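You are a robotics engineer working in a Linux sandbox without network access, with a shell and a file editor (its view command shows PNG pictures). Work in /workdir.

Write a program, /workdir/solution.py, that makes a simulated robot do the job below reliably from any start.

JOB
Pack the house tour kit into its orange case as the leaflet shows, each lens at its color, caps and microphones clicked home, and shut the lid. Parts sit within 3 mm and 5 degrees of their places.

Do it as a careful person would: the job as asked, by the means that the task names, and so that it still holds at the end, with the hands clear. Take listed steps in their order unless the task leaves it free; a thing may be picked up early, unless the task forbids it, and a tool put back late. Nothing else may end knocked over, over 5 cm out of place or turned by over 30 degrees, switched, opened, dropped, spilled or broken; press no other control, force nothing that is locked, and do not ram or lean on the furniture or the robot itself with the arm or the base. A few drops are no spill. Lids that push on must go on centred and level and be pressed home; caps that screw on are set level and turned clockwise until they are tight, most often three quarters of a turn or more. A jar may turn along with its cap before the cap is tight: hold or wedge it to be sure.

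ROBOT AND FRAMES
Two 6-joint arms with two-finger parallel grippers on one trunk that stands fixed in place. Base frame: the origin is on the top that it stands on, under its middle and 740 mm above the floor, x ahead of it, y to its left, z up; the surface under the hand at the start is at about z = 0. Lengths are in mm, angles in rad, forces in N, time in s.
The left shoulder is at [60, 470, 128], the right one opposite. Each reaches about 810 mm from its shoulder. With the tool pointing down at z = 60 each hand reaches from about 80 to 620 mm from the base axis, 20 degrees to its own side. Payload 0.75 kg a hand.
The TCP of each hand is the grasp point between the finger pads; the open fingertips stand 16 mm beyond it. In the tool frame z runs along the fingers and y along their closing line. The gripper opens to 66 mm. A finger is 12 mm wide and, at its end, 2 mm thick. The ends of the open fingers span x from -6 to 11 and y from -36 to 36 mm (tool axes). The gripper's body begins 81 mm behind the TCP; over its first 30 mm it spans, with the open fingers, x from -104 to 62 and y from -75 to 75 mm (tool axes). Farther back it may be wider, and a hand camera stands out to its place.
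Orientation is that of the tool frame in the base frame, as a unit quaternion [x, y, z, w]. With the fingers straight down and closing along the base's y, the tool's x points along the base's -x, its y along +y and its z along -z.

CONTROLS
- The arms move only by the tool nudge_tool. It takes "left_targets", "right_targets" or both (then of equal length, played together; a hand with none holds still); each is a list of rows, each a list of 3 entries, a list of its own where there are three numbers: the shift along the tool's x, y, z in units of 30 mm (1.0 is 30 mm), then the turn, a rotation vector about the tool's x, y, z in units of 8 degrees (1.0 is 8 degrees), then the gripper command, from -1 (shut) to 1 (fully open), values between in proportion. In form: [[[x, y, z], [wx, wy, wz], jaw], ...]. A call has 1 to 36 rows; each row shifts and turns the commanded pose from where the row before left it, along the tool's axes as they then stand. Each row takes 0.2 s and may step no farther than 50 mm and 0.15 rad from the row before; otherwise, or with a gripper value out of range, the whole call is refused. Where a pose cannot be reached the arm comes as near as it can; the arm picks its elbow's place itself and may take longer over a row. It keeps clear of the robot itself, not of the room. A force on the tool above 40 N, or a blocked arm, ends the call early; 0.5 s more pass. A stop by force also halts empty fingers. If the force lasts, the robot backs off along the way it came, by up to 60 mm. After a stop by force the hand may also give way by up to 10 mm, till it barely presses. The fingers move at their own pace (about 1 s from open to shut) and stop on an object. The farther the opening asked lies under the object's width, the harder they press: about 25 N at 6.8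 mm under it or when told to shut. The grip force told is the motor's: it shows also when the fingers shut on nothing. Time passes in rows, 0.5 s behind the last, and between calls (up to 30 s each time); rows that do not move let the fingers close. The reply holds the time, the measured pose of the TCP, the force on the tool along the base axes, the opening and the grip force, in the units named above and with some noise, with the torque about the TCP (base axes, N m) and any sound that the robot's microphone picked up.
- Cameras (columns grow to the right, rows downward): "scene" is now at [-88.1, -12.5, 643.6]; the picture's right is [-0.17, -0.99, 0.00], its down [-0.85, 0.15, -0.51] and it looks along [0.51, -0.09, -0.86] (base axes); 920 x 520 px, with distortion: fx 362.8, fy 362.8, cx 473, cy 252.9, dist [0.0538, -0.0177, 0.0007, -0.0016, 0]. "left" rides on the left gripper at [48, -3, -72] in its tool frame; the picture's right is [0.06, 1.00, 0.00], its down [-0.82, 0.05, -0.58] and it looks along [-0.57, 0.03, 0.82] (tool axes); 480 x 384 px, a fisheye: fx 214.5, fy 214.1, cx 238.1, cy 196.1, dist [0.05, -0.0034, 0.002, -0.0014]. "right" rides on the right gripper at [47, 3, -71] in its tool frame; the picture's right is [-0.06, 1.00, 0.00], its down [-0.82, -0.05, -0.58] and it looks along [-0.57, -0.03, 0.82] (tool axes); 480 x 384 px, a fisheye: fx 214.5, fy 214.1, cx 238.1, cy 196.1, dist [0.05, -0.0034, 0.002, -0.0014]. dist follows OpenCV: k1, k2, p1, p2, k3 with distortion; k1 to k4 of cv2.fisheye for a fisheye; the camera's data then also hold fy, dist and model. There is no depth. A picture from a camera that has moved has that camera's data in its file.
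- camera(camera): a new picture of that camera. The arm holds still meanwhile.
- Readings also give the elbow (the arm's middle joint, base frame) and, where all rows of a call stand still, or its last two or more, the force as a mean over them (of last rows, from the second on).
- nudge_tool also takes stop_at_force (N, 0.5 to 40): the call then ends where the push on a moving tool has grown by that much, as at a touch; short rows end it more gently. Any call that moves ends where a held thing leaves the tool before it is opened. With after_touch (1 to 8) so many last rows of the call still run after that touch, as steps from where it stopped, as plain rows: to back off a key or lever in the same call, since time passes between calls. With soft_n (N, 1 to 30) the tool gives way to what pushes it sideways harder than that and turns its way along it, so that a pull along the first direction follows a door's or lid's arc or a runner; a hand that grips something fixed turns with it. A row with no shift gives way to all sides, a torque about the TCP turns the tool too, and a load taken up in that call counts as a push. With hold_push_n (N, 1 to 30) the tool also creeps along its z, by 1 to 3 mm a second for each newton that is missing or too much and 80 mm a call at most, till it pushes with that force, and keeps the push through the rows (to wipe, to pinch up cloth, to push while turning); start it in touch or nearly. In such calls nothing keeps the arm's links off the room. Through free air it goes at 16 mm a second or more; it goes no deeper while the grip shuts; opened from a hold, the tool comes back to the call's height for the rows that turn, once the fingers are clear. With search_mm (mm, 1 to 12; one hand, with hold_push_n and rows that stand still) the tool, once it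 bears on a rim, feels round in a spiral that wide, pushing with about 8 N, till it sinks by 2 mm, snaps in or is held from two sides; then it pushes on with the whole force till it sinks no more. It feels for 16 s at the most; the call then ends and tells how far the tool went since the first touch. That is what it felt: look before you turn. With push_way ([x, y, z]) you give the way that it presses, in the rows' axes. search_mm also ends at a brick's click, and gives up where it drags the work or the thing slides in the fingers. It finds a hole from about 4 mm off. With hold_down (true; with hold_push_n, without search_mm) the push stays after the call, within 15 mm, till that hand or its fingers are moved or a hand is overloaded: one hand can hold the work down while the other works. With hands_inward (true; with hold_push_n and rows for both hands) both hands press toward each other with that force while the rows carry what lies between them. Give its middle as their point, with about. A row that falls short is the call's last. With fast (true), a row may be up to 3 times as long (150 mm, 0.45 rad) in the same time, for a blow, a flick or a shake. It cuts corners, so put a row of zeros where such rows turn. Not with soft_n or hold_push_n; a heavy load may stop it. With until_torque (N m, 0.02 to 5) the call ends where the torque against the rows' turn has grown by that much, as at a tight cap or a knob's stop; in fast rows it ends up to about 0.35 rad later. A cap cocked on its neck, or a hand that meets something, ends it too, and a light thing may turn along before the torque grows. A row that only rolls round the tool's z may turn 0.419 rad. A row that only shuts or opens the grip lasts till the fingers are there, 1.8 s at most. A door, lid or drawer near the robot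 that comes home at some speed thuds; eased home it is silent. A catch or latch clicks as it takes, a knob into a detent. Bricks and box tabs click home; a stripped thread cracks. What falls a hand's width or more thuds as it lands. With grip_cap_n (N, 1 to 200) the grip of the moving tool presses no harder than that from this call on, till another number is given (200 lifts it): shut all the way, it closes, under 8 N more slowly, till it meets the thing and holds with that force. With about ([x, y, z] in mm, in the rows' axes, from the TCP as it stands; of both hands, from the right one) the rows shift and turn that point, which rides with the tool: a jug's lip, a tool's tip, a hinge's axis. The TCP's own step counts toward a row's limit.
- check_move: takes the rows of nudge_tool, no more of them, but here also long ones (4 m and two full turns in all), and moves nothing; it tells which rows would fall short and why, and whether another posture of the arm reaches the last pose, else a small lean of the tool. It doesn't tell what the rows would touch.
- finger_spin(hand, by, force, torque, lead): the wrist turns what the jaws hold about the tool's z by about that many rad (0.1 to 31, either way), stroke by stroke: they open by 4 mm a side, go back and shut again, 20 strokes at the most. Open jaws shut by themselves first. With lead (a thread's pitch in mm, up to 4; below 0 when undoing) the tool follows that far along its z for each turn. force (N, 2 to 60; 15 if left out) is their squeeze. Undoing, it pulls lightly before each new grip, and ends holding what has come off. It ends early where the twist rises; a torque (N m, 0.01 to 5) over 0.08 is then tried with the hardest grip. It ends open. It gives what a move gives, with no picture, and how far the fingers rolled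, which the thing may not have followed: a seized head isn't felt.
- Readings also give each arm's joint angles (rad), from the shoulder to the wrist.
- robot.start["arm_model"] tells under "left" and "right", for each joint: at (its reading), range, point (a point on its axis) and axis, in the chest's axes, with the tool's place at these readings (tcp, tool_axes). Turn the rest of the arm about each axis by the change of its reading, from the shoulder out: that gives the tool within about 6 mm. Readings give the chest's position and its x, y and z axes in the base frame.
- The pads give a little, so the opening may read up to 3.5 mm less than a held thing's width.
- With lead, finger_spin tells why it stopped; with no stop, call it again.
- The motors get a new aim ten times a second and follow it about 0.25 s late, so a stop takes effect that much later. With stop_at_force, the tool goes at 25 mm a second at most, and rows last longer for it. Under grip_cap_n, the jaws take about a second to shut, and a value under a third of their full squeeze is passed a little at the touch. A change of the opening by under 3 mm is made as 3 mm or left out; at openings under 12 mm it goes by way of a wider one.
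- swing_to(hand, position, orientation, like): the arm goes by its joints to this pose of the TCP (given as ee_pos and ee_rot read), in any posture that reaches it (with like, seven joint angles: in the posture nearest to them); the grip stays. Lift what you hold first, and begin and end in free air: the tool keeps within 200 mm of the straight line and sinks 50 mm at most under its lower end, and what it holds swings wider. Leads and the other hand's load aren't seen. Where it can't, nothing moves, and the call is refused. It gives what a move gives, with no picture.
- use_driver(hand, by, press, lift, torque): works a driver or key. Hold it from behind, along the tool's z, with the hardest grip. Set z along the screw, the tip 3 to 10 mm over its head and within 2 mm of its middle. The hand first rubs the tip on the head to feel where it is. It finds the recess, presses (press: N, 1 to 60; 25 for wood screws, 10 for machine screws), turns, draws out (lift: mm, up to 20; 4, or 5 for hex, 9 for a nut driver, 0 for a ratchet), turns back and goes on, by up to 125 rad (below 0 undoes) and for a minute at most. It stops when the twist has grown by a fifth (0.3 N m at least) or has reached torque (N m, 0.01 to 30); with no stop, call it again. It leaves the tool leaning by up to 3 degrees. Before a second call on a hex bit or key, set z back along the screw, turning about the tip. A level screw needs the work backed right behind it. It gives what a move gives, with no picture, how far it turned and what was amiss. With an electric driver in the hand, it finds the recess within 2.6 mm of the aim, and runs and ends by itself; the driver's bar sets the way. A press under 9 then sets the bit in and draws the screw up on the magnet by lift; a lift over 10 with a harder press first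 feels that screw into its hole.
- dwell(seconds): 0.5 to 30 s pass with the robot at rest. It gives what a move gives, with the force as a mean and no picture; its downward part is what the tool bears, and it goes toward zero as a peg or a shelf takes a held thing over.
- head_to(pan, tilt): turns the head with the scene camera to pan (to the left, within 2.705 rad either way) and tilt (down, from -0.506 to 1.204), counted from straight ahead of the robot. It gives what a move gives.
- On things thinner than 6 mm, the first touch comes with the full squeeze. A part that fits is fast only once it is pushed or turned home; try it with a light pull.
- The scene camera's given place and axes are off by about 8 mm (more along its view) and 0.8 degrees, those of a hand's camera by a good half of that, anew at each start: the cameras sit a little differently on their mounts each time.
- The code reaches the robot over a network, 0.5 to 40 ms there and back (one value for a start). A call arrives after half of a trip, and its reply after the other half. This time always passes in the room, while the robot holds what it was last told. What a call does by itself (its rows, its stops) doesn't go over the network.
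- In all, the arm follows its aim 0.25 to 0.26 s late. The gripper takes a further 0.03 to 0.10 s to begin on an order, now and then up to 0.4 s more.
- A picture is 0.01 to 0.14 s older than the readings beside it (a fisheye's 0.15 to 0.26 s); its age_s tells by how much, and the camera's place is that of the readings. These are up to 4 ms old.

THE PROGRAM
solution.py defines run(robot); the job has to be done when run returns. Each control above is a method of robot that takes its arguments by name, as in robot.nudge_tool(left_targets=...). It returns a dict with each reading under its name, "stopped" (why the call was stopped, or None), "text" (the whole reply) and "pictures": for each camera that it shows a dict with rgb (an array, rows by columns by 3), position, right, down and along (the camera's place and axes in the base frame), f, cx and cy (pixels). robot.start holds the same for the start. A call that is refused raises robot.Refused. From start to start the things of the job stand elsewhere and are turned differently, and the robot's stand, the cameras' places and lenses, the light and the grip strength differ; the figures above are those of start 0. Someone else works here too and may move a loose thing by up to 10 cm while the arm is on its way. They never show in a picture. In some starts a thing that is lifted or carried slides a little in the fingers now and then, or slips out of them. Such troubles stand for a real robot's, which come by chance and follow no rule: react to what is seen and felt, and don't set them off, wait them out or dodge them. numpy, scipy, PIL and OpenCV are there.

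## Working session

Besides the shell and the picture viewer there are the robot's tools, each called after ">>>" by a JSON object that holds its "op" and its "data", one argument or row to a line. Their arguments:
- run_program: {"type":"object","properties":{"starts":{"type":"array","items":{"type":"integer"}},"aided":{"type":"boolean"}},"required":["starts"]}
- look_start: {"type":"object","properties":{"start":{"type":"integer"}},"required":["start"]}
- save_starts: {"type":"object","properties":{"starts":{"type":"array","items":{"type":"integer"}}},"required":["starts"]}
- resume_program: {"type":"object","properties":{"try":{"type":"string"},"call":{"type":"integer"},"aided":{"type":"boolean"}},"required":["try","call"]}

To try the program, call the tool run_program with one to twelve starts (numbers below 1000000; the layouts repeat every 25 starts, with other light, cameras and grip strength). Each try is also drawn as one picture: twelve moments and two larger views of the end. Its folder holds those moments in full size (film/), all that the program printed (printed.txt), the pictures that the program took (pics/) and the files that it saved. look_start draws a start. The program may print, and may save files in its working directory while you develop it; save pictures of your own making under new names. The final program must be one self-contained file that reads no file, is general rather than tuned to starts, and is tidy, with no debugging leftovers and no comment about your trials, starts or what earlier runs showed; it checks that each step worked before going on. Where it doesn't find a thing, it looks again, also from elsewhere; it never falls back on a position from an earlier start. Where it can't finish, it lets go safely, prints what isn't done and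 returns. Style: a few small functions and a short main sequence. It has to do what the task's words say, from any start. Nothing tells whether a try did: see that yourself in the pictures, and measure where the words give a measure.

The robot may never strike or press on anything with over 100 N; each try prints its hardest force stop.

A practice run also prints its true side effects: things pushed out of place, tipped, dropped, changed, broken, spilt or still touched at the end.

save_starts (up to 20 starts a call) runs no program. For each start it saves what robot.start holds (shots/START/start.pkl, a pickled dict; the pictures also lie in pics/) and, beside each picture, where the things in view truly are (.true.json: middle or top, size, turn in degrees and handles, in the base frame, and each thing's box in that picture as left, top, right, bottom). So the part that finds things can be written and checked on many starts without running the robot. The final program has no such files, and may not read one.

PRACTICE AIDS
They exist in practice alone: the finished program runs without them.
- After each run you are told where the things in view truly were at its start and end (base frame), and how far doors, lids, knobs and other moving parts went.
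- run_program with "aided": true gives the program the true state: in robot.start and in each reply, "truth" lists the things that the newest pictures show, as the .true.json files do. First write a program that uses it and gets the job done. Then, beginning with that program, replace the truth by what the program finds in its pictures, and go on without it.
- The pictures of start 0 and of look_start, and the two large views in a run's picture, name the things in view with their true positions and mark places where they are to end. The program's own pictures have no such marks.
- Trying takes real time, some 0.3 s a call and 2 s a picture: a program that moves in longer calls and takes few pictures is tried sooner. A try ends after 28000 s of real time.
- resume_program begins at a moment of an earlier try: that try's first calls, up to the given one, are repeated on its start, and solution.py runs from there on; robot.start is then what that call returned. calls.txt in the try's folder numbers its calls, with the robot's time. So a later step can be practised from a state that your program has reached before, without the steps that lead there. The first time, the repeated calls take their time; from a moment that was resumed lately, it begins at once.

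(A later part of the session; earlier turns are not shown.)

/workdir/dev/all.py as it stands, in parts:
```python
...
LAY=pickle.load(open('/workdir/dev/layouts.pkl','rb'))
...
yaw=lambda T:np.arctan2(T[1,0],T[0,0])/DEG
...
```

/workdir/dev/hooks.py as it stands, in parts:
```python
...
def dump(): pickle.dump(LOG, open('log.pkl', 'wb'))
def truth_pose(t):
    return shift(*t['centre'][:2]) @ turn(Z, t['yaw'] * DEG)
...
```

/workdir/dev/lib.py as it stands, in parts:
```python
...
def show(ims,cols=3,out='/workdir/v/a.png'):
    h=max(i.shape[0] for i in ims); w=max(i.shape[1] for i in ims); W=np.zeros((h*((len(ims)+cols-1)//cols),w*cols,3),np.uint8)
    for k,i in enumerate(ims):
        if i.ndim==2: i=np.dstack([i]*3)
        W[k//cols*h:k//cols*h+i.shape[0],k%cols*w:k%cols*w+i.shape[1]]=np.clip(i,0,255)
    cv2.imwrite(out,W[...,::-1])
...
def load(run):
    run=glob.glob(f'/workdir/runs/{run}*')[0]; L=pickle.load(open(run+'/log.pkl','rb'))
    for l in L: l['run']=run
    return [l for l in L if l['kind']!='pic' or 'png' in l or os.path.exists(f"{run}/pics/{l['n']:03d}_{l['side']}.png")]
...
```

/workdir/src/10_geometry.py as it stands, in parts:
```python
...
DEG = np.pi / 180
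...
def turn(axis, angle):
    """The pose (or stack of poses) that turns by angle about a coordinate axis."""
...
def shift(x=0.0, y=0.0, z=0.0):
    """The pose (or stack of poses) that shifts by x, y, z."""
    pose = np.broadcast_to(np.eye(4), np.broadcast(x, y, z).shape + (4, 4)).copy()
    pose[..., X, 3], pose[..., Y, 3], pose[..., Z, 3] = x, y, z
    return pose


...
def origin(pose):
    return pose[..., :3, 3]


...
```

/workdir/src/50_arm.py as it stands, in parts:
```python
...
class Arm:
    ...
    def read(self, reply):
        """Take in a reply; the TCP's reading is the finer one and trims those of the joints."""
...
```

```bash
cd /workdir; cat src/60*.py src/70*.py src/75*.py src/80*.py
```

```text
# ---------------------------------------------------------------- calibration

ANY_WAY = (20, 20, 15, 0.08, 0.08, 0.08)


def finger_outline(opening):
    edges = np.vstack([edge_samples(*ends, np.zeros(3), np.zeros(3), spacing=1.5) for ends in FINGER_EDGES])
    points = finger_points(edges[:, :3], opening).reshape(-1, 3)
    return points, np.vstack([edges[:, 3:6], edges[:, 3:6] * (1, -1, 1)])


class FingerView:
    """A hand camera's picture as evidence of where the camera sits on the hand."""

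    def __init__(self, picture, opening):
        self.picture = picture
        self.points, self.along = finger_outline(opening)

    def seen_from(self, mount):
        """The fingers' edge points and directions, placed as the picture would see them."""
        placed = self.picture.pose @ inverse(mount)
        return apply(placed, self.points), rotate(placed, self.along)

    def match(self, mount, reach):
        self.found, self.normal, self.strength = self.picture.nearest_edges(*self.seen_from(mount), reach)

    def gaps(self, mount):
        pixels = self.picture.project(self.seen_from(mount)[0])
        return dot(pixels - self.found, self.normal) * np.minimum(self.strength / 8, 1)


def fit_mount(views, mount):
    """The camera's pose on the hand that puts the fingers where the views show them."""
    shifts = grid(np.arange(-10, 11), np.arange(-10, 11), np.arange(-18, 19, 2))
    mounts = mount @ shift(*shifts.T)
    contrast = sum(view.picture.contrast(*(each[:, ::5] for each in view.seen_from(mounts)), masked=False)
                   for view in views)
    six = np.r_[shifts[contrast.argmax()], 0, 0, 0]
    for reach in (4, 3, 2, 2):
        for view in views:
            view.match(mount @ twist(six), reach)
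        six = solve(lambda six: np.concatenate([view.gaps(mount @ twist(six)) for view in views]),
                    (5, 5, 8, 0.006, 0.006, 0.006), six, 0.5)
    return mount @ twist(six)


def see_foam(picture, case_pose, blockers, wide):
    """The case's pose according to a picture of its foam, and how well the picture bears it out."""
    pivot = case_pose @ shift(z=FOAM)
    guess = case_pose
    if wide:
        steps = np.arange(-30, 31, 4)
        twists = grid(steps, steps, (-20, -10, 0, 10, 20), [0], [0], np.arange(-7.5, 8, 2.5) * DEG)
        guess = search_edges(picture, FOAM_TOP, case_pose, pivot, twists, blockers)
    return fit_edges(picture, FOAM_TOP, case_pose, pivot, ANY_WAY, blockers, guess, (6, 5, 4, 3, 3, 2, 2))


def adjust(arms, case, sightings):
    """Fit the joints' offsets, the cameras' mounts and the case's pose to the sightings.

    A sighting is an arm, its readings, the case's pose in the camera's frame and a FingerView.
    """
    def unpack(values):
        mounts = [arm.mount @ twist(six) for arm, six in zip(arms, values[12:24].reshape(2, 6))]
        return values[:12].reshape(2, 6), mounts, case.pose @ shift(*values[24:26]) @ turn(Z, values[26])

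    def misfit(values):
        offsets, mounts, case_pose = unpack(values)
        gaps = []
        for arm, readings, seen, fingers in sightings:
            i = arms.index(arm)
            camera = arm_frames(arm.sign, readings + offsets[i])[2] @ mounts[i]
            gaps += [untwist(inverse(case_pose) @ camera @ seen) / (0.4, 0.4, 0.6, 0.003, 0.003, 0.002),
                     fingers.gaps(mounts[i]) / 1.5]
        return np.concatenate(gaps)

    spread = np.r_[[0.015, 0.015, 0.015, 0.05, 0.05, 0.05] * 2, [1, 1, 1, 0.006, 0.006, 0.006] * 2, 20, 20, 0.05]
    values = np.r_[arms[0].offsets, arms[1].offsets, np.zeros(15)]
    for outlier in (np.inf, 3.0):
        values = solve(misfit, spread, values, outlier, 3)
    worst = abs(misfit(values)).max()
    offsets, mounts, case.pose = unpack(values)
    for arm, own_offsets, mount in zip(arms, offsets, mounts):
        arm.offsets, arm.mount = own_offsets, mount
    return worst
# ---------------------------------------------------------------- the bench: what is where

class Bench:
    """The robot, and all that is known of the things round it."""

    def __init__(self, robot):
        self.robot = robot
        self.arms = [Arm(robot, "left"), Arm(robot, "right")]
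        self.case, self.leaflet, self.wall = Body("case", CASE), Body("leaflet", LEAFLET), Body("wall", WALL)
        self.lid_angle = LID_OPEN
        self.parts = []

    @property
    def lid(self):
        return Body("lid", LID, lid_pose(self.case.pose, self.lid_angle))

    def bodies(self, without=()):
        things = [*FIXED, self.case, self.lid, self.leaflet, self.wall, *self.parts]
        return [thing for thing in things if thing.pose is not None and thing not in without]

    def move_case(self, pose):
        """Take note that the case, with what is packed in it, has this pose."""
        for part in self.parts:
            if part.place:
                part.pose = pose @ inverse(self.case.pose) @ part.pose
        self.case.pose = pose

    def obstacles(self, arm, without=()):
        other = Body("other arm", PARKED_ARM, shift(60, 470 * arm.sign))
        return Obstacles([*self.bodies(without), other])

    def clear_view(self):
        """Raise both hands above everything on the table, and park them at the sides."""
        for arm in self.arms:
            arm.follow([arm.joints - (0, 0.35, 0, 0, 0, 0), PARKED], rest=0)
        self.robot.head_to(pan=0.0, tilt=1.05)

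    def park(self, arm):
        if effort(arm.joints, PARKED) > 40:
            arm.follow(find_way(arm, PARKED, self.obstacles(arm), 35))

    def travel(self, arm, goal, margin=25):
        """Take a hand to a posture, with the other arm out of the way."""
        self.park(self.arms[arm is self.arms[0]])
        arm.follow(find_way(arm, goal, self.obstacles(arm), margin))

    def viewpoints(self, arm, point, distances, leans, margin, cost):
        """Postures, cheapest first, in which the hand's camera has a free view of a point."""
        tools = shift(*point) @ leaning_hands(leans)[:, None] @ shift(-25, 0, -np.array(distances, float))
        tools = tools.reshape(-1, 4, 4)
        joints = arm.joints_for(tools)
        costs = cost(tools, joints)
        obstacles = self.obstacles(arm)
        screens = [body for body in self.bodies() if body.shape.high[Z] > 100 or body.name == "lid"]
        for i in np.argsort(costs)[:np.isfinite(costs).sum()]:
            eye = origin(tools[i] @ arm.mount)
            if (obstacles.arm_gaps(arm, joints[[i]], OPEN).min() >= margin
                    and not any(body.hides(np.array([point]), eye, 5)[0] for body in screens)):
                yield costs[i], joints[i]

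    def calibrate(self):
        """Look at the foam from several sides with each hand, and calibrate the arms by it."""
        sightings = []
        for arm in self.arms:
            visited, views = [], []
            for attempt in range(10):
                def cost(tools, joints):
                    if not visited:
                        return lean_of(tools) * 300 + effort(arm.joints, joints) / 5
                    novelty = np.min([length((joints - old) * (6, 4, 4, 2, 2, 1)) for old in visited], 0)
                    return effort(arm.joints, joints) / 400 - novelty

                spot = origin(self.case.pose @ shift((0, -50, 50)[attempt % 3], -10, FOAM))
                choices = self.viewpoints(arm, spot, (90, 140, 190) if views else (170, 210), (0, 15, 30),
                                          30 if len(views) > 1 else 45, cost)
                _, goal = next(choices, (None, None))
                if goal is None:
                    continue
                self.travel(arm, goal, 30 if len(views) > 1 else 45)
                visited.append(goal)
                if not views:
                    arm.mount = fit_mount([FingerView(arm.look(), arm.opening)], arm.mount)
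                picture = arm.look()
                pose, share = see_foam(picture, self.case.pose, [self.lid], wide=True)
                if share > 0.7:
                    views.append(FingerView(picture, arm.opening))
                    views[-1].match(arm.mount, 3)
                    sightings.append((arm, arm.readings, inverse(picture.pose) @ pose, views[-1]))
                    worst = adjust(self.arms, self.case, sightings)
                    print(arm.side, round(share, 2), round(worst, 1), np.round(arm.offsets / DEG, 2))  #DBG
                if len(views) == 6:
                    break
# ---------------------------------------------------------------- choosing grips

HOVER = 40.0                            # height above a grip from which the hand looks and comes down
Move = collections.namedtuple("Move", "cost arm part width grip target")


def jaw_for(width):
    return np.minimum(width + 18, OPEN)


def grip_costs(bench, part, poses, heights, spread, care):
    """For the part at each pose: what each arm's each grip costs, and with which spin.

    The grip must be free at each of the heights, with the fingers opened by spread. Both results
    are arrays of poses by arms by grips; the cost is infinite where the grip cannot be taken.
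    """
    kind = part.kind
    tools = poses[:, None, None] @ kind.spins[:, None] @ kind.grips
    fitting = (abs(tools[..., Z, Y]) < 0.2) & (lean_of(tools) < 62 * DEG) & (kind.awkwardness < 5)
    openings = np.broadcast_to(np.minimum(kind.widths + spread, OPEN), fitting.shape)
    costs = np.full((2,) + fitting.shape, np.inf)
    for arm, cost in zip(bench.arms, costs):
        obstacles, room = bench.obstacles(arm, [part]), 3.0 * fitting
        for height in heights:
            free = room >= 1
            room[free] = np.minimum(room[free], obstacles.room(arm, shift(z=height) @ tools[free], openings[free]))
        free = room >= 1
        joints = arm.joints_for(tools[free]) - arm.offsets
        cramped = np.maximum(1 - np.minimum(joints - JOINT_LOW, JOINT_HIGH - joints) / 0.2, 0).sum(1)
        cost[free] = care * (lean_of(tools[free]) ** 2 * 3 + 3 / room[free] + 2 * cramped + abs(joints[:, 5]) / 10)
    return costs.min(2).swapaxes(0, 1), costs.argmin(2).swapaxes(0, 1)


def free_spots(bench, part):
    """Free spots on the table where a part can be put down: one for each arm, and one for both."""
    spots = grid(np.arange(90, 470, 20), np.arange(-460, 461, 20), [10])
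    obstacles = Obstacles(bench.bodies([part]))
    gaps = np.minimum(obstacles.distances(spots).min(0), obstacles.distances(spots + (0, 0, 130)).min(0) - 50)
    crowding = np.maximum(part.kind.size.max() / 2 + 60 - gaps, 0) * 6
    left, right = (length(spots - (60, y, 10)) for y in (470, -470))
    askew = np.maximum(0.45 * (470 - abs(spots[:, Y])) + 60 - spots[:, X], 0) * 3
    wishes = abs(left - 340) + abs(spots[:, Y] - 300), abs(right - 340) + abs(spots[:, Y] + 300), np.maximum(left, right)
    return np.array([spots[(crowding + askew + wish).argmin(), :2] for wish in wishes])


def next_move(bench, part, place):
    """The first move of the cheapest way to pack a part, by way of the table where that is needed."""
    kind = part.kind
    poses = np.array([part.pose, bench.case.pose @ seat_of(place, 4 * place.clicks)])
    here, here_spins = grip_costs(bench, part, poses[:1], (0, HOVER), 18, 1)
    onward, spins = grip_costs(bench, part, poses[1:], (0, place.depth + 5, place.depth + 30), 8, 2)
    total = here + onward + kind.awkwardness
    if total.min() > 14:
        yaws = turn(Z, np.arange(0, 360, 45) * DEG)
        stops = (shift(*free_spots(bench, part).T)[:, None, None] @ yaws[:, None] @ kind.rests).reshape(-1, 4, 4)
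        at_stops, stop_spins = grip_costs(bench, part, stops, (0, HOVER), 18, 1)
        at_stops += 2 + (apply(stops, kind.middle[None])[:, 0, Z, None, None] / kind.size.min()) ** 2 / 2
        cheapest = onward[0]
        for _ in range(3):
            from_stops = at_stops + (at_stops + cheapest + kind.awkwardness).min((1, 2), keepdims=True)
            cheapest = np.minimum(cheapest, from_stops.min(0))
        total = here + np.vstack([onward, from_stops]) + kind.awkwardness
        poses, spins = np.vstack([poses, stops]), np.vstack([spins, stop_spins])
    if np.isinf(total.min()):
        raise Setback(f"no grip brings the {part.name} to its place")
    target, arm, grip = np.unravel_index(total.argmin(), total.shape)
    spin = kind.spins[here_spins[0, arm, grip]]
    pose = poses[1 + target] @ kind.spins[spins[target, arm, grip]] @ inverse(spin)
    return Move(total.min(), bench.arms[arm], part, kind.widths[grip], spin @ kind.grips[grip],
                pose if target else inverse(poses[1]) @ pose), target > 0
# ---------------------------------------------------------------- handling the parts

AT_PINCH = shift(*PINCH)


def apart(pose, other):
    """How far (mm) and by what angle (degrees) two poses differ."""
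    six = untwist(inverse(pose) @ other)
    return length(six[:3]), length(six[3:]) / DEG


def examine(bench, arm, part):
    """Fix the pose of a loose part by a picture from close by."""
    picture, others, kind = arm.look(), bench.bodies([part]), part.kind
    colours = Colours(picture, others)
    centre = shift(*apply(part.pose, kind.centre[None])[0])
    ways = [part.pose] + [centre @ turn(Z, 180 * DEG) @ inverse(centre) @ part.pose] * (len(kind.spins) == 1)
    matches = [colours.refine(part.shape, way, 25, 1.0, 0 if kind.round else 7.5) for way in ways]
    quality, pose = matches[-1] if matches[-1].quality > matches[0].quality + 0.02 else matches[0]
    fitted, share = fit_edges(picture, part.shape, pose, shift(*origin(pose)),
                              (3, 3, 0.3, 0.003, 0.003, 0 if kind.round else 0.05), others)
    say('examine', part.name, [round(float(m.quality), 2) for m in matches], round(share, 2), origin(fitted) - origin(part.pose))  #DBG
    if quality < 0.55 or share < 0.4:
        part.pose = None
        raise Setback(f"the {part.name} is not where it was seen")
    part.pose = fitted


def see_hold(arm, picture):
    """Correct the pose of the part in the hand by a picture of that hand's camera."""
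    pose, share = fit_edges(picture, arm.held.shape, arm.tool @ arm.grasp, arm.tool @ AT_PINCH,
                            (1.0, 0.2, 0.5, 0.002, 0.004, 0.002), guess=arm.tool @ arm.hold, reaches=(4, 3, 2, 2))
    say('hold', round(share, 2), untwist(inverse(arm.tool @ AT_PINCH) @ pose @ inverse(arm.grasp) @ AT_PINCH) * (1, 1, 1, 57, 57, 57))  #DBG
    arm.hold = inverse(arm.tool) @ pose
    return share


def take(bench, move):
    """Pick a part up with the planned grip."""
    arm, part, planned = move.arm, move.part, move.part.pose
    arm.grip(jaw_for(move.width))
    bench.travel(arm, arm.joints_for(shift(z=HOVER) @ planned @ move.grip))
    examine(bench, arm, part)
    if max(apart(planned, part.pose)) > 20:
        raise Setback(f"the {part.name} lies otherwise than it seemed to")
    goal = part.pose @ move.grip
    arm.settle(shift(z=HOVER * 0.6) @ goal, 2)
    touched = arm.feel(goal, 12, 4)
    off_grip = untwist(inverse(arm.tool @ AT_PINCH) @ goal @ AT_PINCH) * (1, 0, 1, 0, 1, 0)
    width = arm.grip(0)
    say('grip', move.width, width, off_grip, touched)  #DBG
    if not -5 < width - move.width < 2:
        let_go(arm, jaw_for(move.width))
        raise Setback(f"the grip missed the {part.name}")
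    arm.held, arm.hold, part.pose = part, AT_PINCH @ twist(off_grip) @ inverse(move.grip @ AT_PINCH), None
    arm.grasp = arm.hold
    arm.slide(shift(z=HOVER) @ arm.tool)
    see_hold(arm, arm.look())


def let_go(arm, opening):
    """Open the fingers and lift the hand."""
    arm.grip(opening)
    arm.held = None
    arm.slide(shift(z=HOVER) @ arm.tool)


def put_down(bench, move):
    """Set the part in the hand on the table."""
    arm = move.arm
    goal = move.target @ inverse(arm.hold)
    bench.travel(arm, arm.joints_for(shift(z=HOVER) @ goal))
    see_hold(arm, arm.look())
    goal = move.target @ inverse(arm.hold)
    arm.settle(shift(z=8) @ goal, 2.0)
    touched = arm.feel(shift(z=-10) @ goal, 5, 1.2)
    say('put down', touched, origin(arm.tool) - origin(goal), arm.force)  #DBG
    move.part.pose = move.target
    let_go(arm, jaw_for(move.width))


def see_case(bench, arm, picture):
    """Correct the case's pose by a picture of a hand's camera."""
    blockers = [bench.lid, *(part for part in bench.parts if part.place)]
    if arm.held:
        blockers.append(Body("held", arm.held.shape, arm.tool @ arm.hold))
    known = bench.case.pose
    level = shift(*origin(known)[:2]) @ turn(Z, np.arctan2(known[Y, X], known[X, X]))
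    pivot = shift(*origin(arm.tool)[:2], FOAM)
    for reach in (0, 12, 36):
        steps = np.linspace(-reach, reach, 2 * reach // 3 + 1)
        twists = grid(steps, steps, [0], [0], [0], np.linspace(-reach, reach, reach // 6 * 2 + 1) * DEG / 3)
        guess = search_edges(picture, FOAM_TOP, known, pivot, twists, blockers)
        pose, share = fit_edges(picture, FOAM_TOP, level, pivot, (30, 30, 3, 0.005, 0.005, 0.2), blockers, guess)
        say('case', reach, round(share, 2), origin(pose) - origin(known)) if reach or share < .8 else 0  #DBG
        if share > 0.72:
            return bench.move_case(pose)
    raise Setback("the case is not where it was seen")


def line_up(bench, arm, seat, lifts):
    """Bring the part in the hand over its seat, looking from each of the lifts above it."""
    for i, lift in enumerate(lifts):
        if i:
            arm.slide(bench.case.pose @ shift(z=lift) @ seat @ inverse(arm.hold))
        picture = arm.look()
        see_hold(arm, picture)
        see_case(bench, arm, picture)
        say('line up', lift, rel(bench.case.pose, arm.tool @ arm.hold, seat), true_rel(arm, seat))  #DBG


def insert(bench, move, place):
    """Put the part in the hand into its place."""
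    arm, seat = move.arm, seat_of(place) @ move.target
    bench.travel(arm, arm.joints_for(bench.case.pose @ shift(z=place.depth + 30) @ seat @ inverse(arm.hold)), 20)
    line_up(bench, arm, seat, place.depth + np.array([30, 14]))
    above = lambda lift, x=0, y=0: bench.case.pose @ shift(x, y, lift) @ seat @ inverse(arm.hold)
    now = lambda: rel(bench.case.pose, arm.tool @ arm.hold, seat) - (0, 0, place.depth, 0, 0, 0)
    for x, y in TRIALS.pop(place.kind.name, []) + [(0, 0)] * 4:
        arm.slide(above(place.depth + 3, x, y))
        before = now()
        touched = arm.feel(above(place.depth - 9 if x or y else -6, x, y), 5, 2)
        after = now()
        arm.heard = ""
        if not (x or y) and place.clicks:
            for force in (12, 20, 30):
                arm.feel(shift(z=-16) @ arm.tool, force, 1.5)
                say('PRESS', force, now(), arm.force, extra(arm.heard)[-250:])
                if 'click' in arm.heard:
                    break
        arm.look()
        say('TRIAL', (x, y), before[:3], before[5].round(1), touched, after[:3], true_rel(arm, seat))
        if not (x or y) and now()[Z] < -4:
            break
        arm.slide(shift(z=22) @ arm.tool)
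        line_up(bench, arm, seat, place.depth + np.array([22, 14]))
    move.part.pose, move.part.place = bench.case.pose @ seat, place
    let_go(arm, move.width + 8)
    arm.look()
    say('released', true_rel(arm, seat, move.part))  #DBG
```

```bash
cd /workdir; cat build.py dev/hooks.py dev/x3.py dev/all.py dev/lib.py dev/ed.py dev/replay.py dev/plandiag.py
```

```text
import sys,glob
s='\n\n'.join(open(f).read() for f in sorted(glob.glob('/workdir/src/*.py')))
if len(sys.argv)==1: s=''.join(l for l in s.splitlines(True) if '#DBG' not in l)
for f in sys.argv[1:]: s+='\n\n'+open('/workdir/dev/'+f+'.py').read()
open('/workdir/solution.py','w').write(s); compile(s,'solution.py','exec'); print(len(s.splitlines()),'lines')

# ---------------------------------------------------------------- dev hooks
import pickle, time, traceback, sys
np.set_printoptions(precision=2, suppress=True, linewidth=200)
LOG = []
class Tap:
    def __init__(s, robot):
        s.r = robot; s.start = robot.start; s.Refused = robot.Refused; s.n = 0; s.truth = robot.start.get('truth'); s.t = 0; s.last = None
    def __getattr__(s, name):
        f = getattr(s.r, name)
        def call(**k):
            t0 = time.time(); d = f(**k); s.n += 1; s.last = d
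            if d.get('truth'): s.truth = d['truth']
            s.t = d.get('t', s.t)
            LOG.append(dict(kind='call', n=s.n, name=name, real=time.time() - t0, args={a: (len(b) if 'targets' in a else b) for a, b in k.items()}, reply={a: b for a, b in d.items() if a != 'pictures'}))
            return d
        return call
_look = Arm.look
def look(arm):
    p = _look(arm); shot = arm.robot.last['pictures'][arm.side]; p.n = arm.robot.n
    LOG.append(dict(kind='pic', n=p.n, png=cv2.imencode('.png', np.asarray(shot['rgb']))[1], side=arm.side, shot={k: v for k, v in shot.items() if k != 'rgb'}, pose=p.pose, tool=arm.tool, readings=arm.readings, offsets=arm.offsets, mount=arm.mount, opening=arm.opening, tag=TAG[0], truth=arm.robot.last.get('truth')))
    return p
Arm.look = look
TAG = ['']
def dump(): pickle.dump(LOG, open('log.pkl', 'wb'))
def truth_pose(t):
    return shift(*t['centre'][:2]) @ turn(Z, t['yaw'] * DEG)
KINDS = {'blue lens': BLUE_LENS, 'green lens': GREEN_LENS, 'red lens': RED_LENS, 'microphone charger': CHARGER, 'camera battery': BATTERY, 'video light': LIGHT, 'tour camera': CAMERA, 'folded tripod': TRIPOD, 'lens cap': CAP, 'clip microphone': MIC}
def part_pose(t):
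    T = truth_pose(t); k = KINDS[t['name']]; c = {'folded tripod': (14.5, 0, 0), 'tour camera': (0, -4.5, 0)}.get(t['name'], (0, 0, 0))
    if t['tilt'] > 45: return T @ turn(Z, 180 * DEG) @ k.rests[1]
    return T @ shift(-c[0], -c[1], t['foot_top_z'][0])
def from_truth(bench, things):
    bench.leaflet.pose = shift(400, 330) @ turn(Z, -90 * DEG)
    for i, t in enumerate(things):
        if t['name'] == 'orange kit case': bench.case.pose = truth_pose(t)
        elif t['name'] == 'leaflet': bench.leaflet.pose = truth_pose(t) @ shift(0, -96)
        elif t['name'] in KINDS: bench.parts.append(Part(KINDS[t['name']], 1, part_pose(t)))
def say(*a): LOG.append(dict(kind='say', a=a)); print(f'[{CUR[0].n if CUR else 0}]', *[np.round(x, 1) if isinstance(x, np.ndarray) else x for x in a], flush=True)
CUR = []; VERBOSE = 0
def rel(case_pose, pose, seat):
    D = inverse(case_pose) @ pose; return np.r_[origin(D) - origin(seat), untwist(D @ inverse(seat))[3:] / DEG]
def true_rel(arm, seat, part=None):
    part = part or arm.held; T = arm.robot.last.get('truth') or []; c = [t for t in T if t['name'] == 'orange kit case']; ps = [t for t in T if KINDS.get(t['name']) is part.kind]
    if not c or not ps: return 'T?'
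    C = truth_pose(c[0]); t = min(ps, key=lambda t: length(apply(inverse(C), np.array([t['centre']]))[0] - origin(seat) - (0, 0, 20)))
    d = apply(inverse(C), np.array([t['centre']]))[0] - apply(seat, part.kind.centre[None])[0]; m = 360 / len(part.kind.spins)
    return f"T {d[0]:.1f} {d[1]:.1f} z{t['foot_top_z'][0] - seat[2, 3]:.1f} yaw {0 if part.kind.round else (t['yaw'] - c[0]['yaw'] + m / 2) % m - m / 2:.0f} tilt {t['tilt']}"
def extra(text): return ' | '.join(l for l in text.split('\n') if not l.startswith(('t:', 'left_', 'right_', 'chest', 'head', 'left joints', 'right joints')))
_send = Arm.send
def send(arm, rows, **o):
    aim = arm.aim.copy(); r = _send(arm, rows, **o); LOG.append(dict(kind='aim', n=arm.robot.n, side=arm.side, aim=aim, q=arm.readings.copy(), off=arm.offsets)); return r
Arm.send = send
def scene_log(robot):
    shot = robot.camera(camera='scene')['pictures']['scene']
    LOG.append(dict(kind='scene', png=cv2.imencode('.png', np.asarray(shot['rgb']))[1], shot={k: v for k, v in shot.items() if k != 'rgb'}, truth=robot.last.get('truth')))
T1 = [(0, 1.5), (0, -1.5), (0, 2.5), (0, -2.5), (1.5, 0), (-1.5, 0), (2.5, 0), (-2.5, 0)]
TRIALS = {k: list(T1) for k in ('light', 'battery', 'green lens', 'cap', 'charger', 'microphone')}
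def run(robot):
    robot = Tap(robot); CUR.append(robot); b = Bench(robot); t0 = time.time()
    try:
        b.clear_view(); scene_log(robot)
        from_truth(b, robot.truth); lf = b.leaflet.pose; b.wall.pose = shift(lf[0, 3] + 190) @ turn(Z, -90 * DEG)
        TAG[0] = 'cal'; old = b.case.pose; b.calibrate(); say('cal', robot.t, time.time() - t0, origin(b.case.pose) - origin(old))
        for place in PLACES:
            ps = [p for p in b.parts if p.kind is place.kind and p.place is None and p.pose is not None]
            if not ps: continue
            part = ps[0]; TAG[0] = part.name
            for k in range(6):
                try:
                    if part.pose is None:
                        for a in b.arms: b.park(a)
                        scene_log(robot); loose = [part_pose(t) for t in robot.truth if KINDS.get(t['name']) is part.kind and t['foot_top_z'][0] < 3]
                        loose = [T for T in loose if all(p.pose is None or length(origin(p.pose) - origin(T)) > 20 for p in b.parts)]
                        if not loose: break
                        part.place = None
                        part.pose = loose[0]
                    move, via = next_move(b, part, place); say('MOVE', part.name, move.arm.side, move.width, 'via' if via else '', round(lean_of(part.pose @ move.grip) / DEG), robot.t)
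                    take(b, move)
                    if via: put_down(b, move)
                    else: insert(b, move, place); break
                except Setback as e:
                    say('SETBACK', e)
                    if any(a.held for a in b.arms): raise
        for a in b.arms: b.park(a)
        print(robot.n, robot.t, time.time() - t0)
    except Exception: traceback.print_exc(file=sys.stdout)
    dump()
exec(open('/workdir/dev/lib.py').read()); exec(open('/workdir/dev/hooks.py').read())
LAY=pickle.load(open('/workdir/dev/layouts.pkl','rb'))
LF=pickle.load(open('/workdir/dev/leaflets.pkl','rb')) if os.path.exists('/workdir/dev/leaflets.pkl') else {}
class R: pass
def bench_of(n):
    r=R(); r.start=pickle.load(open(f'/workdir/shots/{n}/start.pkl','rb')); b=Bench(r); from_truth(b,list(LAY[n%25].values()))
    if n%25 in LF: b.wall.pose=LF[n%25][1]
    if n%25 in LF and not any(t['name']=='leaflet' for t in LAY[n%25].values()): b.leaflet.pose=LF[n%25][0]
    return b
COL=dict(table=(0,90,0),dark=(110,110,110),white=(255,255,255),yellow=(255,255,0),teal=(0,180,180),blue=(50,80,255),green=(80,255,80),red=(255,0,0),cyan=(255,0,255),orange=(255,128,0))
def cmap(c): 
    L=np.array([c.like[k] for k in COL]); return np.array(list(COL.values()))[L.argmax(0)]*L.max(0)[...,None]*(.4+.6*c.open[...,None])
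def start_picture(n):
    b=bench_of(n); p=Picture(b.robot.start['pictures']['scene'])
    for a in b.arms:
        u,f,t=arm_frames(a.sign,a.joints)
        for T,B in ((u,np.vstack([UPPER_ARM,[(0,0,60,50),(0,0,120,50),(60,0,300,55)]])),(f,FOREARM),(t,HAND),(t@shift(y=33),FINGER),(t@shift(y=-33),FINGER*(1,-1,1,1))):
            for c,r in zip(apply(T,B[:,:3]),B[:,3]):
                if dot(c-p.eye,p.pose[:3,2])>60: cv2.circle(p.blind,tuple(p.project(c).astype(int).tolist()),int((r+10)*p.focus[0]/dot(c-p.eye,p.pose[:3,2])*1.15),1,-1)
    return b,p
yaw=lambda T:np.arctan2(T[1,0],T[0,0])/DEG
wrap=lambda a,m=360:(a+m/2)%m-m/2
Arm.look=_look; Arm.send=_send
import pickle,glob,sys,time,json,os
exec(''.join(open(f).read()+'\n\n' for f in sorted(glob.glob('/workdir/src/*.py'))))
np.set_printoptions(precision=2,suppress=True,linewidth=200)
def overlay(pic,sets,s=2,crop=None,gamma=1,rot=True):
    im=cv2.resize((255*(np.clip(pic.rgb,0,255)/255)**gamma).astype(np.uint8),None,fx=s,fy=s,interpolation=cv2.INTER_CUBIC)
    for P,col in zip(sets,[(0,255,255),(255,0,255),(255,255,0),(255,0,0),(0,0,255)]*9):
        if len(P):
            for p in (pic.project(P)+.5)*s-.5:
                if abs(p).max()<1e4: cv2.circle(im,(int(p[0]*16),int(p[1]*16)),9,col,-1,cv2.LINE_AA,4)
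    if crop is not None:
        c,r=crop; c=(pic.project(np.array(c,float))*s).astype(int); r=int(r*s); im=cv2.copyMakeBorder(im,2*r,2*r,2*r,2*r,0); c=np.clip(c,-r,np.array(im.shape[1::-1])-3*r); im=im[c[1]+r:c[1]+3*r,c[0]+r:c[0]+3*r]
    return im[::-1,::-1] if pic.fisheye and rot else im
def show(ims,cols=3,out='/workdir/v/a.png'):
    h=max(i.shape[0] for i in ims); w=max(i.shape[1] for i in ims); W=np.zeros((h*((len(ims)+cols-1)//cols),w*cols,3),np.uint8)
    for k,i in enumerate(ims):
        if i.ndim==2: i=np.dstack([i]*3)
        W[k//cols*h:k//cols*h+i.shape[0],k%cols*w:k%cols*w+i.shape[1]]=np.clip(i,0,255)
    cv2.imwrite(out,W[...,::-1])
from PIL import Image
def load(run):
    run=glob.glob(f'/workdir/runs/{run}*')[0]; L=pickle.load(open(run+'/log.pkl','rb'))
    for l in L: l['run']=run
    return [l for l in L if l['kind']!='pic' or 'png' in l or os.path.exists(f"{run}/pics/{l['n']:03d}_{l['side']}.png")]
class _R:
    def camera(s,camera): return {'pictures':{camera:s.c}}
def arm_of(l):
    a=Arm.__new__(Arm); a.robot=_R(); a.side=l['side']; a.sign=1 if a.side=='right' else -1
    for k in ('readings','offsets','mount','opening'): setattr(a,k,l[k])
    a.robot.c=dict(l['shot'],rgb=cv2.imdecode(l['png'],1) if 'png' in l else np.array(Image.open(f"{l['run']}/pics/{l['n']:03d}_{l['side']}.png").convert('RGB'))); return a
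def pic_of(l): return arm_of(l).look()
def sub(f,a,b,n=1):
    import glob
    f=glob.glob('/workdir/src/'+f+'*')[0] if '/' not in f else f
    s=open(f).read(); assert s.count(a)>=1,(f,a); assert n==0 or s.count(a)==n,(f,a,s.count(a)); open(f,'w').write(s.replace(a,b))
def cut(f,a,b,new):
    import glob
    f=glob.glob('/workdir/src/'+f+'*')[0] if '/' not in f else f
    s=open(f).read(); i=s.index(a); j=len(s) if b is None else s.index(b,i+1); open(f,'w').write(s[:i]+new+s[j:])
import pickle,sys,glob,io,contextlib,os
run_dir=glob.glob(f'/workdir/runs/{sys.argv[1]}*')[0]; n=int(run_dir.split('start')[-1])
L=pickle.load(open(run_dir+'/log.pkl','rb')); os.chdir('/tmp')
src=open(run_dir+'/solution.py').read(); G={}; exec(src,G); import cv2,numpy as np
calls=[l for l in L if l['kind']=='call']; pics={l['n']:l for l in L if l['kind']=='pic'}; scenes=[l for l in L if l['kind']=='scene']
class Fake:
    Refused=type('R',(Exception,),{}); i=0
    start=pickle.load(open(f'/workdir/shots/{n}/start.pkl','rb'))
    def __getattr__(s,name):
        def f(**k):
            c=calls[s.i]; s.i+=1; assert c['name']==name,(s.i,name,c['name']); r=dict(c['reply'])
            if name=='camera':
                p=pics.get(c['n']) or scenes[0]; r['pictures']={k['camera']:dict(p['shot'],rgb=cv2.imdecode(p['png'],1))}
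            return r
        return f
OUT=[]; A=G['Arm']; send=A.send
def s2(arm,rows,**o):
    aim=arm.aim.copy(); send(arm,rows,**o); OUT.append(dict(n=arm.robot.n,side=arm.side,aim=aim,q=arm.readings.copy(),lead=arm.lead.copy(),rows=len(rows),t=arm.robot.t,force=arm.force,fn=sys._getframe(1).f_code.co_name,off=arm.offsets))
A.send=s2
with contextlib.redirect_stdout(io.StringIO()) as f: G['run'](Fake())
print(f.getvalue()[-300:]); print(len(OUT)); pickle.dump(OUT,open('/workdir/dev/aims.pkl','wb'))
exec(open('/workdir/dev/all.py').read())
def why(b,p,pose,heights,spread):
    k=p.kind; tools=pose@k.spins[:,None]@k.grips; fit=(abs(tools[...,Z,Y])<.2)&(lean_of(tools)<62*DEG)&(k.awkwardness<5); op=np.broadcast_to(np.minimum(k.widths+spread,OPEN),fit.shape)[fit]; tools=tools[fit]; out=''
    for arm in b.arms:
        J=[arm.joints_for(shift(z=h)@tools) for h in heights]; ok=~np.isnan(J).any((0,2))
        if not ok.any(): out+=f' {arm.side}: no IK'; continue
        G=np.min([b.obstacles(arm,[p]).arm_gaps(arm,j[ok],op[ok]) for j in J],0); R=G/LEAST_GAPS; i=R.min(1).argmax(); bi=R[i].argmin()
        balls=np.vstack([UPPER_ARM,FOREARM,HAND,FINGER,FINGER]); out+=f' {arm.side}: {ok.sum()} IK, best room {R[i].min():.2f} lean {lean_of(tools[ok][i])/DEG:.0f} ball {bi} {balls[bi].round()} gap {G[i,bi]:.1f}'
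    return out
for n in range(25):
    b=bench_of(n)
    for pl in PLACES:
        ps=[p for p in b.parts if p.kind is pl.kind and p.place is None]
        if not ps: continue
        p=ps[0]; seat=b.case.pose@seat_of(pl,4*pl.clicks)
        if np.isinf(grip_costs(b,p,p.pose[None],(0,HOVER),18,1)[0].min()): print(n,p.name,'PICK',origin(p.pose).round(),why(b,p,p.pose,(0,HOVER),18))
        if np.isinf(grip_costs(b,p,seat[None],(0,pl.depth+5,pl.depth+30),8,1)[0].min()): print(n,p.name,'SEAT',origin(seat).round(),why(b,p,seat,(0,pl.depth+5,pl.depth+30),8))
        p.pose=b.case.pose@seat_of(pl); p.place=pl
```

```bash
cd /workdir; ls runs; ls runs/016*; cat > /tmp/a.py <<'E'
exec(open('/workdir/dev/all.py').read())
L=load('016'); s=[l for l in L if l['kind']=='scene']; print(len(s))
im=cv2.imdecode(s[0]['png'],1); show([cv2.resize(im,None,fx=1.5,fy=1.5)],1)
E
python3 /tmp/a.py
```

```text
003_start2
004_start2
005_start27
006_start0
007_start0
008_start0
009_start0
012_start27
013_start0
013_start27
013_start3
014_start7
015_start32
016_start57
017_start7
018_start7
calls.txt
film
film.png
log.pkl
pics
printed.txt
solution.py
1
```

View /workdir/start0/pics/000_scene.png

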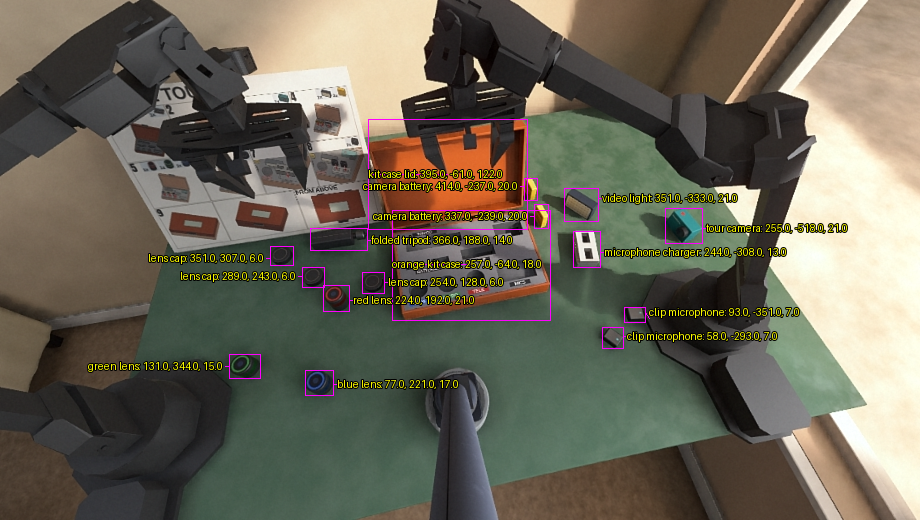

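View /workdir/v/a.png

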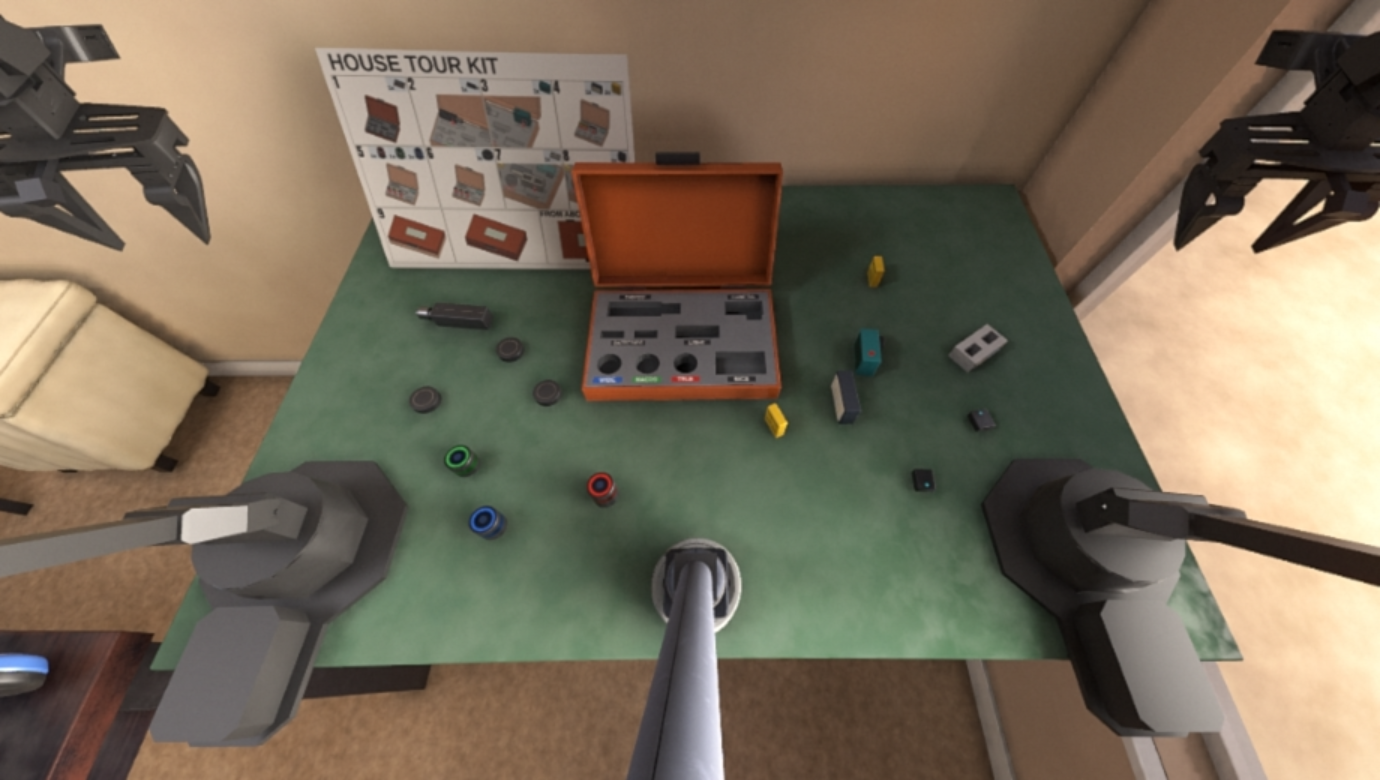

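```bash
cd /workdir; cat > /tmp/a.py <<'E'
exec(open('/workdir/dev/all.py').read())
F=pickle.load(open('dev/lf_found.pkl','rb')); print(type(F), list(F)[:5], F[list(F)[0]])
for n in range(25):
    t=[t for t in LAY[n].values() if t['name']=='leaflet']
    print(n,[ (x['centre'],x['yaw']) for x in t])
E
python3 /tmp/a.py
```

```text
<class 'dict'> [0, 1, 2, 3, 4] [[  0.03   1.     0.   399.71]
 [ -1.     0.03   0.   318.36]
 [  0.     0.     1.     0.  ]
 [  0.     0.     0.     1.  ]]
0 []
1 [([581.0, 297.0, 133.0], -88.0)]
2 [([609.0, 386.0, 133.0], -91.0)]
3 []
4 [([547.0, 396.0, 133.0], -91.0)]
5 [([603.0, 369.0, 133.0], -87.0)]
6 []
7 [([604.0, 307.0, 133.0], -90.0)]
8 [([585.0, 256.0, 133.0], -90.0)]
9 [([547.0, 290.0, 133.0], -94.0)]
10 [([599.0, 348.0, 133.0], -89.0)]
11 [([577.0, 376.0, 133.0], -91.0)]
12 []
13 []
14 [([565.0, 271.0, 133.0], -94.0)]
15 [([613.0, 338.0, 133.0], -89.0)]
16 []
17 [([579.0, 346.0, 133.0], -89.0)]
18 [([603.0, 374.0, 133.0], -89.0)]
19 [([537.0, 343.0, 133.0], -90.0)]
20 [([584.0, 413.0, 133.0], -92.0)]
21 [([536.0, 318.0, 133.0], -90.0)]
22 []
23 []
24 []
```

```bash
cd /workdir; cat > /tmp/a.py <<'E'
exec(open('/workdir/dev/all.py').read())
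F=pickle.load(open('dev/lf_found.pkl','rb'))
out={}
for n in range(25):
    t=[t for t in LAY[n].values() if t['name']=='leaflet']
    T=truth_pose(t[0])@shift(0,-96) if t else F[n]
    out[n]=(T,shift(T[0,3]+188)@turn(Z,-90*DEG)); print(n,bool(t),origin(T).round(),round(yaw(T)), origin(F[n]).round(),end=' | ')
pickle.dump(out,open('dev/leaflets.pkl','wb'))
E
python3 /tmp/a.py; time python3 dev/plandiag.py
```

```text
0 False [400. 318.   0.] -89 [400. 318.   0.] | 1 True [485. 294.   0.] -88 [474. 293.   0.] | 2 True [513. 388.   0.] -91 [523. 392.   0.] | 3 False [514. 389.   0.] -91 [514. 389.   0.] | 4 True [451. 398.   0.] -91 [463. 414.   0.] | 5 True [507. 364.   0.] -87 [530. 355.   0.] | 6 False [509. 386.   0.] -81 [509. 386.   0.] | 7 True [508. 307.   0.] -90 [521. 340.   0.] | 8 True [489. 256.   0.] -90 [485. 268.   0.] | 9 True [451. 297.   0.] -94 [471. 315.   0.] | 10 True [503. 346.   0.] -89 [507. 358.   0.] | 11 True [481. 378.   0.] -91 [476. 392.   0.] | 12 False [483. 290.   0.] -89 [483. 290.   0.] | 13 False [388. 343.   0.] -91 [388. 343.   0.] | 14 True [469. 278.   0.] -94 [458. 292.   0.] | 15 True [517. 336.   0.] -89 [528. 327.   0.] | 16 False [473. 341.   0.] -90 [473. 341.   0.] | 17 True [483. 344.   0.] -89 [474. 372.   0.] | 18 True [507. 372.   0.] -89 [510. 396.   0.] | 19 True [441. 343.   0.] -90 [439. 336.   0.] | 20 True [488. 416.   0.] -92 [496. 443.   0.] | 21 True [440. 318.   0.] -90 [452. 336.   0.] | 22 False [480. 329.   0.] -91 [480. 329.   0.] | 23 False [518. 310.   0.] -89 [518. 310.   0.] | 24 False [486. 358.   0.] -95 [486. 358.   0.] | 0 tripod SEAT [308.  12.  20.]  left: 58 IK, best room 0.90 lean 0 ball 40 [-1.  1. 16.  1.] gap 0.9 right: 52 IK, best room 0.90 lean 0 ball 40 [-1.  1. 16.  1.] gap 0.9
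0 microphone PICK [  95. -337.    7.]  left: no IK right: 49 IK, best room -2.80 lean 0 ball 70 [-2.  3.  8.  3.] gap -2.8
1 tripod SEAT [388.  49.  20.]  left: 58 IK, best room 0.90 lean 0 ball 40 [-1.  1. 16.  1.] gap 0.9 right: 38 IK, best room -0.29 lean 15 ball 40 [-1.  1. 16.  1.] gap -0.3
2 tripod SEAT [359.  80.  20.]  left: 78 IK, best room 0.90 lean 0 ball 40 [-1.  1. 16.  1.] gap 0.9 right: 14 IK, best room -0.35 lean 15 ball 42 [ 8.  1. 16.  1.] gap -0.4
3 tripod SEAT [328.  75.  20.]  left: 62 IK, best room 0.90 lean 0 ball 40 [-1.  1. 16.  1.] gap 0.9 right: 3 IK, best room -1.66 lean 30 ball 29 [ 16.  62. -96.  17.] gap -13.3
3 cap PICK [282. 172.   0.]  left: 998 IK, best room 0.35 lean 45 ball 36 [ 47.   0. -82.  22.] gap 2.8 right: 116 IK, best room -2.64 lean 30 ball 63 [  8.  21. -58.  16.] gap -16.2
3 charger SEAT [468. -51.  20.]  left: 54 IK, best room -1.17 lean 30 ball 40 [-1.  1. 16.  1.] gap -1.2 right: 86 IK, best room -0.09 lean 15 ball 40 [-1.  1. 16.  1.] gap -0.1
4 tripod SEAT [244. 112.  20.]  left: 66 IK, best room 0.90 lean 0 ball 40 [-1.  1. 16.  1.] gap 0.9 right: 39 IK, best room -0.29 lean 15 ball 40 [-1.  1. 16.  1.] gap -0.3
4 charger SEAT [173. -63.  20.]  left: no IK right: 84 IK, best room -0.09 lean 15 ball 40 [-1.  1. 16.  1.] gap -0.1
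4 microphone PICK [  73. -325.    7.]  left: no IK right: 36 IK, best room 0.39 lean 45 ball 75 [8. 5. 4. 4.] gap 0.4
5 tripod SEAT [439. -19.  20.]  left: 20 IK, best room -1.40 lean 45 ball 40 [-1.  1. 16.  1.] gap -1.4 right: 42 IK, best room -0.29 lean 15 ball 40 [-1.  1. 16.  1.] gap -0.3
6 tripod SEAT [372. 115.  20.]  left: 71 IK, best room 0.90 lean 0 ball 40 [-1.  1. 16.  1.] gap 0.9 right: 29 IK, best room -1.37 lean 30 ball 40 [-1.  1. 16.  1.] gap -1.4
7 tripod SEAT [396. 100.  20.]  left: 66 IK, best room 0.90 lean 0 ball 40 [-1.  1. 16.  1.] gap 0.9 right: 28 IK, best room -1.37 lean 30 ball 40 [-1.  1. 16.  1.] gap -1.4
8 tripod SEAT [398. -24.  20.]  left: 42 IK, best room -0.29 lean 15 ball 64 [-1.  1. 16.  1.] gap -0.3 right: 50 IK, best room 0.90 lean 0 ball 40 [-1.  1. 16.  1.] gap 0.9
9 tripod SEAT [349.  36.  20.]  left: 58 IK, best room 0.90 lean 0 ball 40 [-1.  1. 16.  1.] gap 0.9 right: 45 IK, best room 0.90 lean 0 ball 40 [-1.  1. 16.  1.] gap 0.9
9 camera PICK [ 561. -136.    0.]  left: no IK right: 11 IK, best room -1.09 lean 0 ball 8 [  0.   0. 250.  45.] gap -13.1
10 tripod SEAT [378.  48.  20.]  left: 58 IK, best room 0.90 lean 0 ball 40 [-1.  1. 16.  1.] gap 0.9 right: 39 IK, best room -0.29 lean 15 ball 40 [-1.  1. 16.  1.] gap -0.3
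11 tripod SEAT [408. 130.  20.]  left: 71 IK, best room 0.90 lean 0 ball 40 [-1.  1. 16.  1.] gap 0.9 right: 22 IK, best room -1.40 lean 45 ball 40 [-1.  1. 16.  1.] gap -1.4
12 tripod SEAT [339.  27.  20.]  left: 58 IK, best room 0.90 lean 0 ball 40 [-1.  1. 16.  1.] gap 0.9 right: 48 IK, best room 0.90 lean 0 ball 40 [-1.  1. 16.  1.] gap 0.9
13 tripod SEAT [300.  22.  20.]  left: 61 IK, best room 0.90 lean 0 ball 40 [-1.  1. 16.  1.] gap 0.9 right: 52 IK, best room 0.90 lean 0 ball 40 [-1.  1. 16.  1.] gap 0.9
13 microphone PICK [ -37. -267.    7.]  left: no IK right: 11 IK, best room 0.51 lean 45 ball 31 [ -85.    0. -102.   23.] gap 4.1
14 tripod SEAT [387.  51.  20.]  left: 60 IK, best room 0.90 lean 0 ball 40 [-1.  1. 16.  1.] gap 0.9 right: 38 IK, best room -0.29 lean 15 ball 40 [-1.  1. 16.  1.] gap -0.3
15 tripod SEAT [408.  80.  20.]  left: 60 IK, best room 0.90 lean 0 ball 40 [-1.  1. 16.  1.] gap 0.9 right: 30 IK, best room -1.37 lean 30 ball 40 [-1.  1. 16.  1.] gap -1.4
15 battery PICK [ 524. -104.    0.]  left: no IK right: 168 IK, best room -2.36 lean 15 ball 37 [   0.    0. -130.   48.] gap -18.9
16 tripod SEAT [325. -27.  20.]  left: 18 IK, best room 0.90 lean 0 ball 40 [-1.  1. 16.  1.] gap 0.9 right: 67 IK, best room 0.90 lean 0 ball 40 [-1.  1. 16.  1.] gap 0.9
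17 tripod SEAT [384.  35.  20.]  left: 52 IK, best room 0.90 lean 0 ball 40 [-1.  1. 16.  1.] gap 0.9 right: 41 IK, best room -0.29 lean 15 ball 40 [-1.  1. 16.  1.] gap -0.3
18 tripod SEAT [409.  35.  20.]  left: 51 IK, best room 0.90 lean 0 ball 40 [-1.  1. 16.  1.] gap 0.9 right: 38 IK, best room -0.29 lean 15 ball 40 [-1.  1. 16.  1.] gap -0.3
19 tripod SEAT [156. 151.  20.]  left: 48 IK, best room 0.90 lean 0 ball 40 [-1.  1. 16.  1.] gap 0.9 right: no IK
19 red lens PICK [ 24. 159.   0.]  left: 144 IK, best room 0.27 lean 45 ball 36 [ 47.   0. -82.  22.] gap 2.1 right: no IK
19 cap PICK [265. 247.   0.]  left: 1024 IK, best room 0.64 lean 45 ball 31 [ -85.    0. -102.   23.] gap 5.2 right: 24 IK, best room -2.51 lean 45 ball 60 [-11.  17. -44.  13.] gap -12.6
20 tripod PICK [112.  68.   0.]  left: 10 IK, best room 0.95 lean 60 ball 36 [ 47.   0. -82.  22.] gap 7.6 right: no IK
20 tripod SEAT [384. 108.  20.]  left: 69 IK, best room 0.90 lean 0 ball 40 [-1.  1. 16.  1.] gap 0.9 right: 29 IK, best room -1.37 lean 30 ball 40 [-1.  1. 16.  1.] gap -1.4
21 tripod SEAT [278.  81.  20.]  left: 60 IK, best room 0.90 lean 0 ball 40 [-1.  1. 16.  1.] gap 0.9 right: 42 IK, best room -0.29 lean 15 ball 40 [-1.  1. 16.  1.] gap -0.3
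22 tripod SEAT [152. -18.  20.]  left: 38 IK, best room -0.29 lean 15 ball 40 [-1.  1. 16.  1.] gap -0.3 right: 38 IK, best room -0.29 lean 15 ball 40 [-1.  1. 16.  1.] gap -0.3
22 cap PICK [206.  98.   0.]  left: 710 IK, best room 0.64 lean 45 ball 31 [ -85.    0. -102.   23.] gap 5.2 right: 238 IK, best room -2.60 lean 30 ball 60 [-11.  17. -44.  13.] gap -13.1
22 cap PICK [302. 122.   0.]  left: 982 IK, best room 0.64 lean 45 ball 31 [ -85.    0. -102.   23.] gap 5.2 right: 190 IK, best room -2.28 lean 45 ball 59 [  8.  14. -30.  10.] gap -8.5
23 tripod SEAT [396.  50.  20.]  left: 58 IK, best room 0.90 lean 0 ball 40 [-1.  1. 16.  1.] gap 0.9 right: 38 IK, best room -0.29 lean 15 ball 40 [-1.  1. 16.  1.] gap -0.3
24 tripod SEAT [237.  51.  20.]  left: 53 IK, best room 0.90 lean 0 ball 40 [-1.  1. 16.  1.] gap 0.9 right: 29 IK, best room 0.90 lean 0 ball 40 [-1.  1. 16.  1.] gap 0.9
24 cap PICK [334. 152.   0.]  left: 1048 IK, best room 0.64 lean 45 ball 31 [ -85.    0. -102.   23.] gap 5.2 right: 146 IK, best room -2.55 lean 45 ball 59 [  8.  14. -30.  10.] gap -9.5
real	0m26.898s
user	0m26.830s
sys	0m0.216s
```

```bash
cd /workdir; cat > /tmp/a.py <<'E'
exec(open('/workdir/dev/all.py').read())
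ims=[]
for n in (9,15,13,19,0,3):
    im=np.array(Image.open(glob.glob(f'shots/{n}/pics/*scene.png')[0]).convert('RGB'))[:, 110:810].copy(); cv2.putText(im,str(n),(10,40),0,1.2,(255,255,0),2); ims.append(im)
show(ims,2)
E
python3 /tmp/a.py
```

```text
(no output)
```

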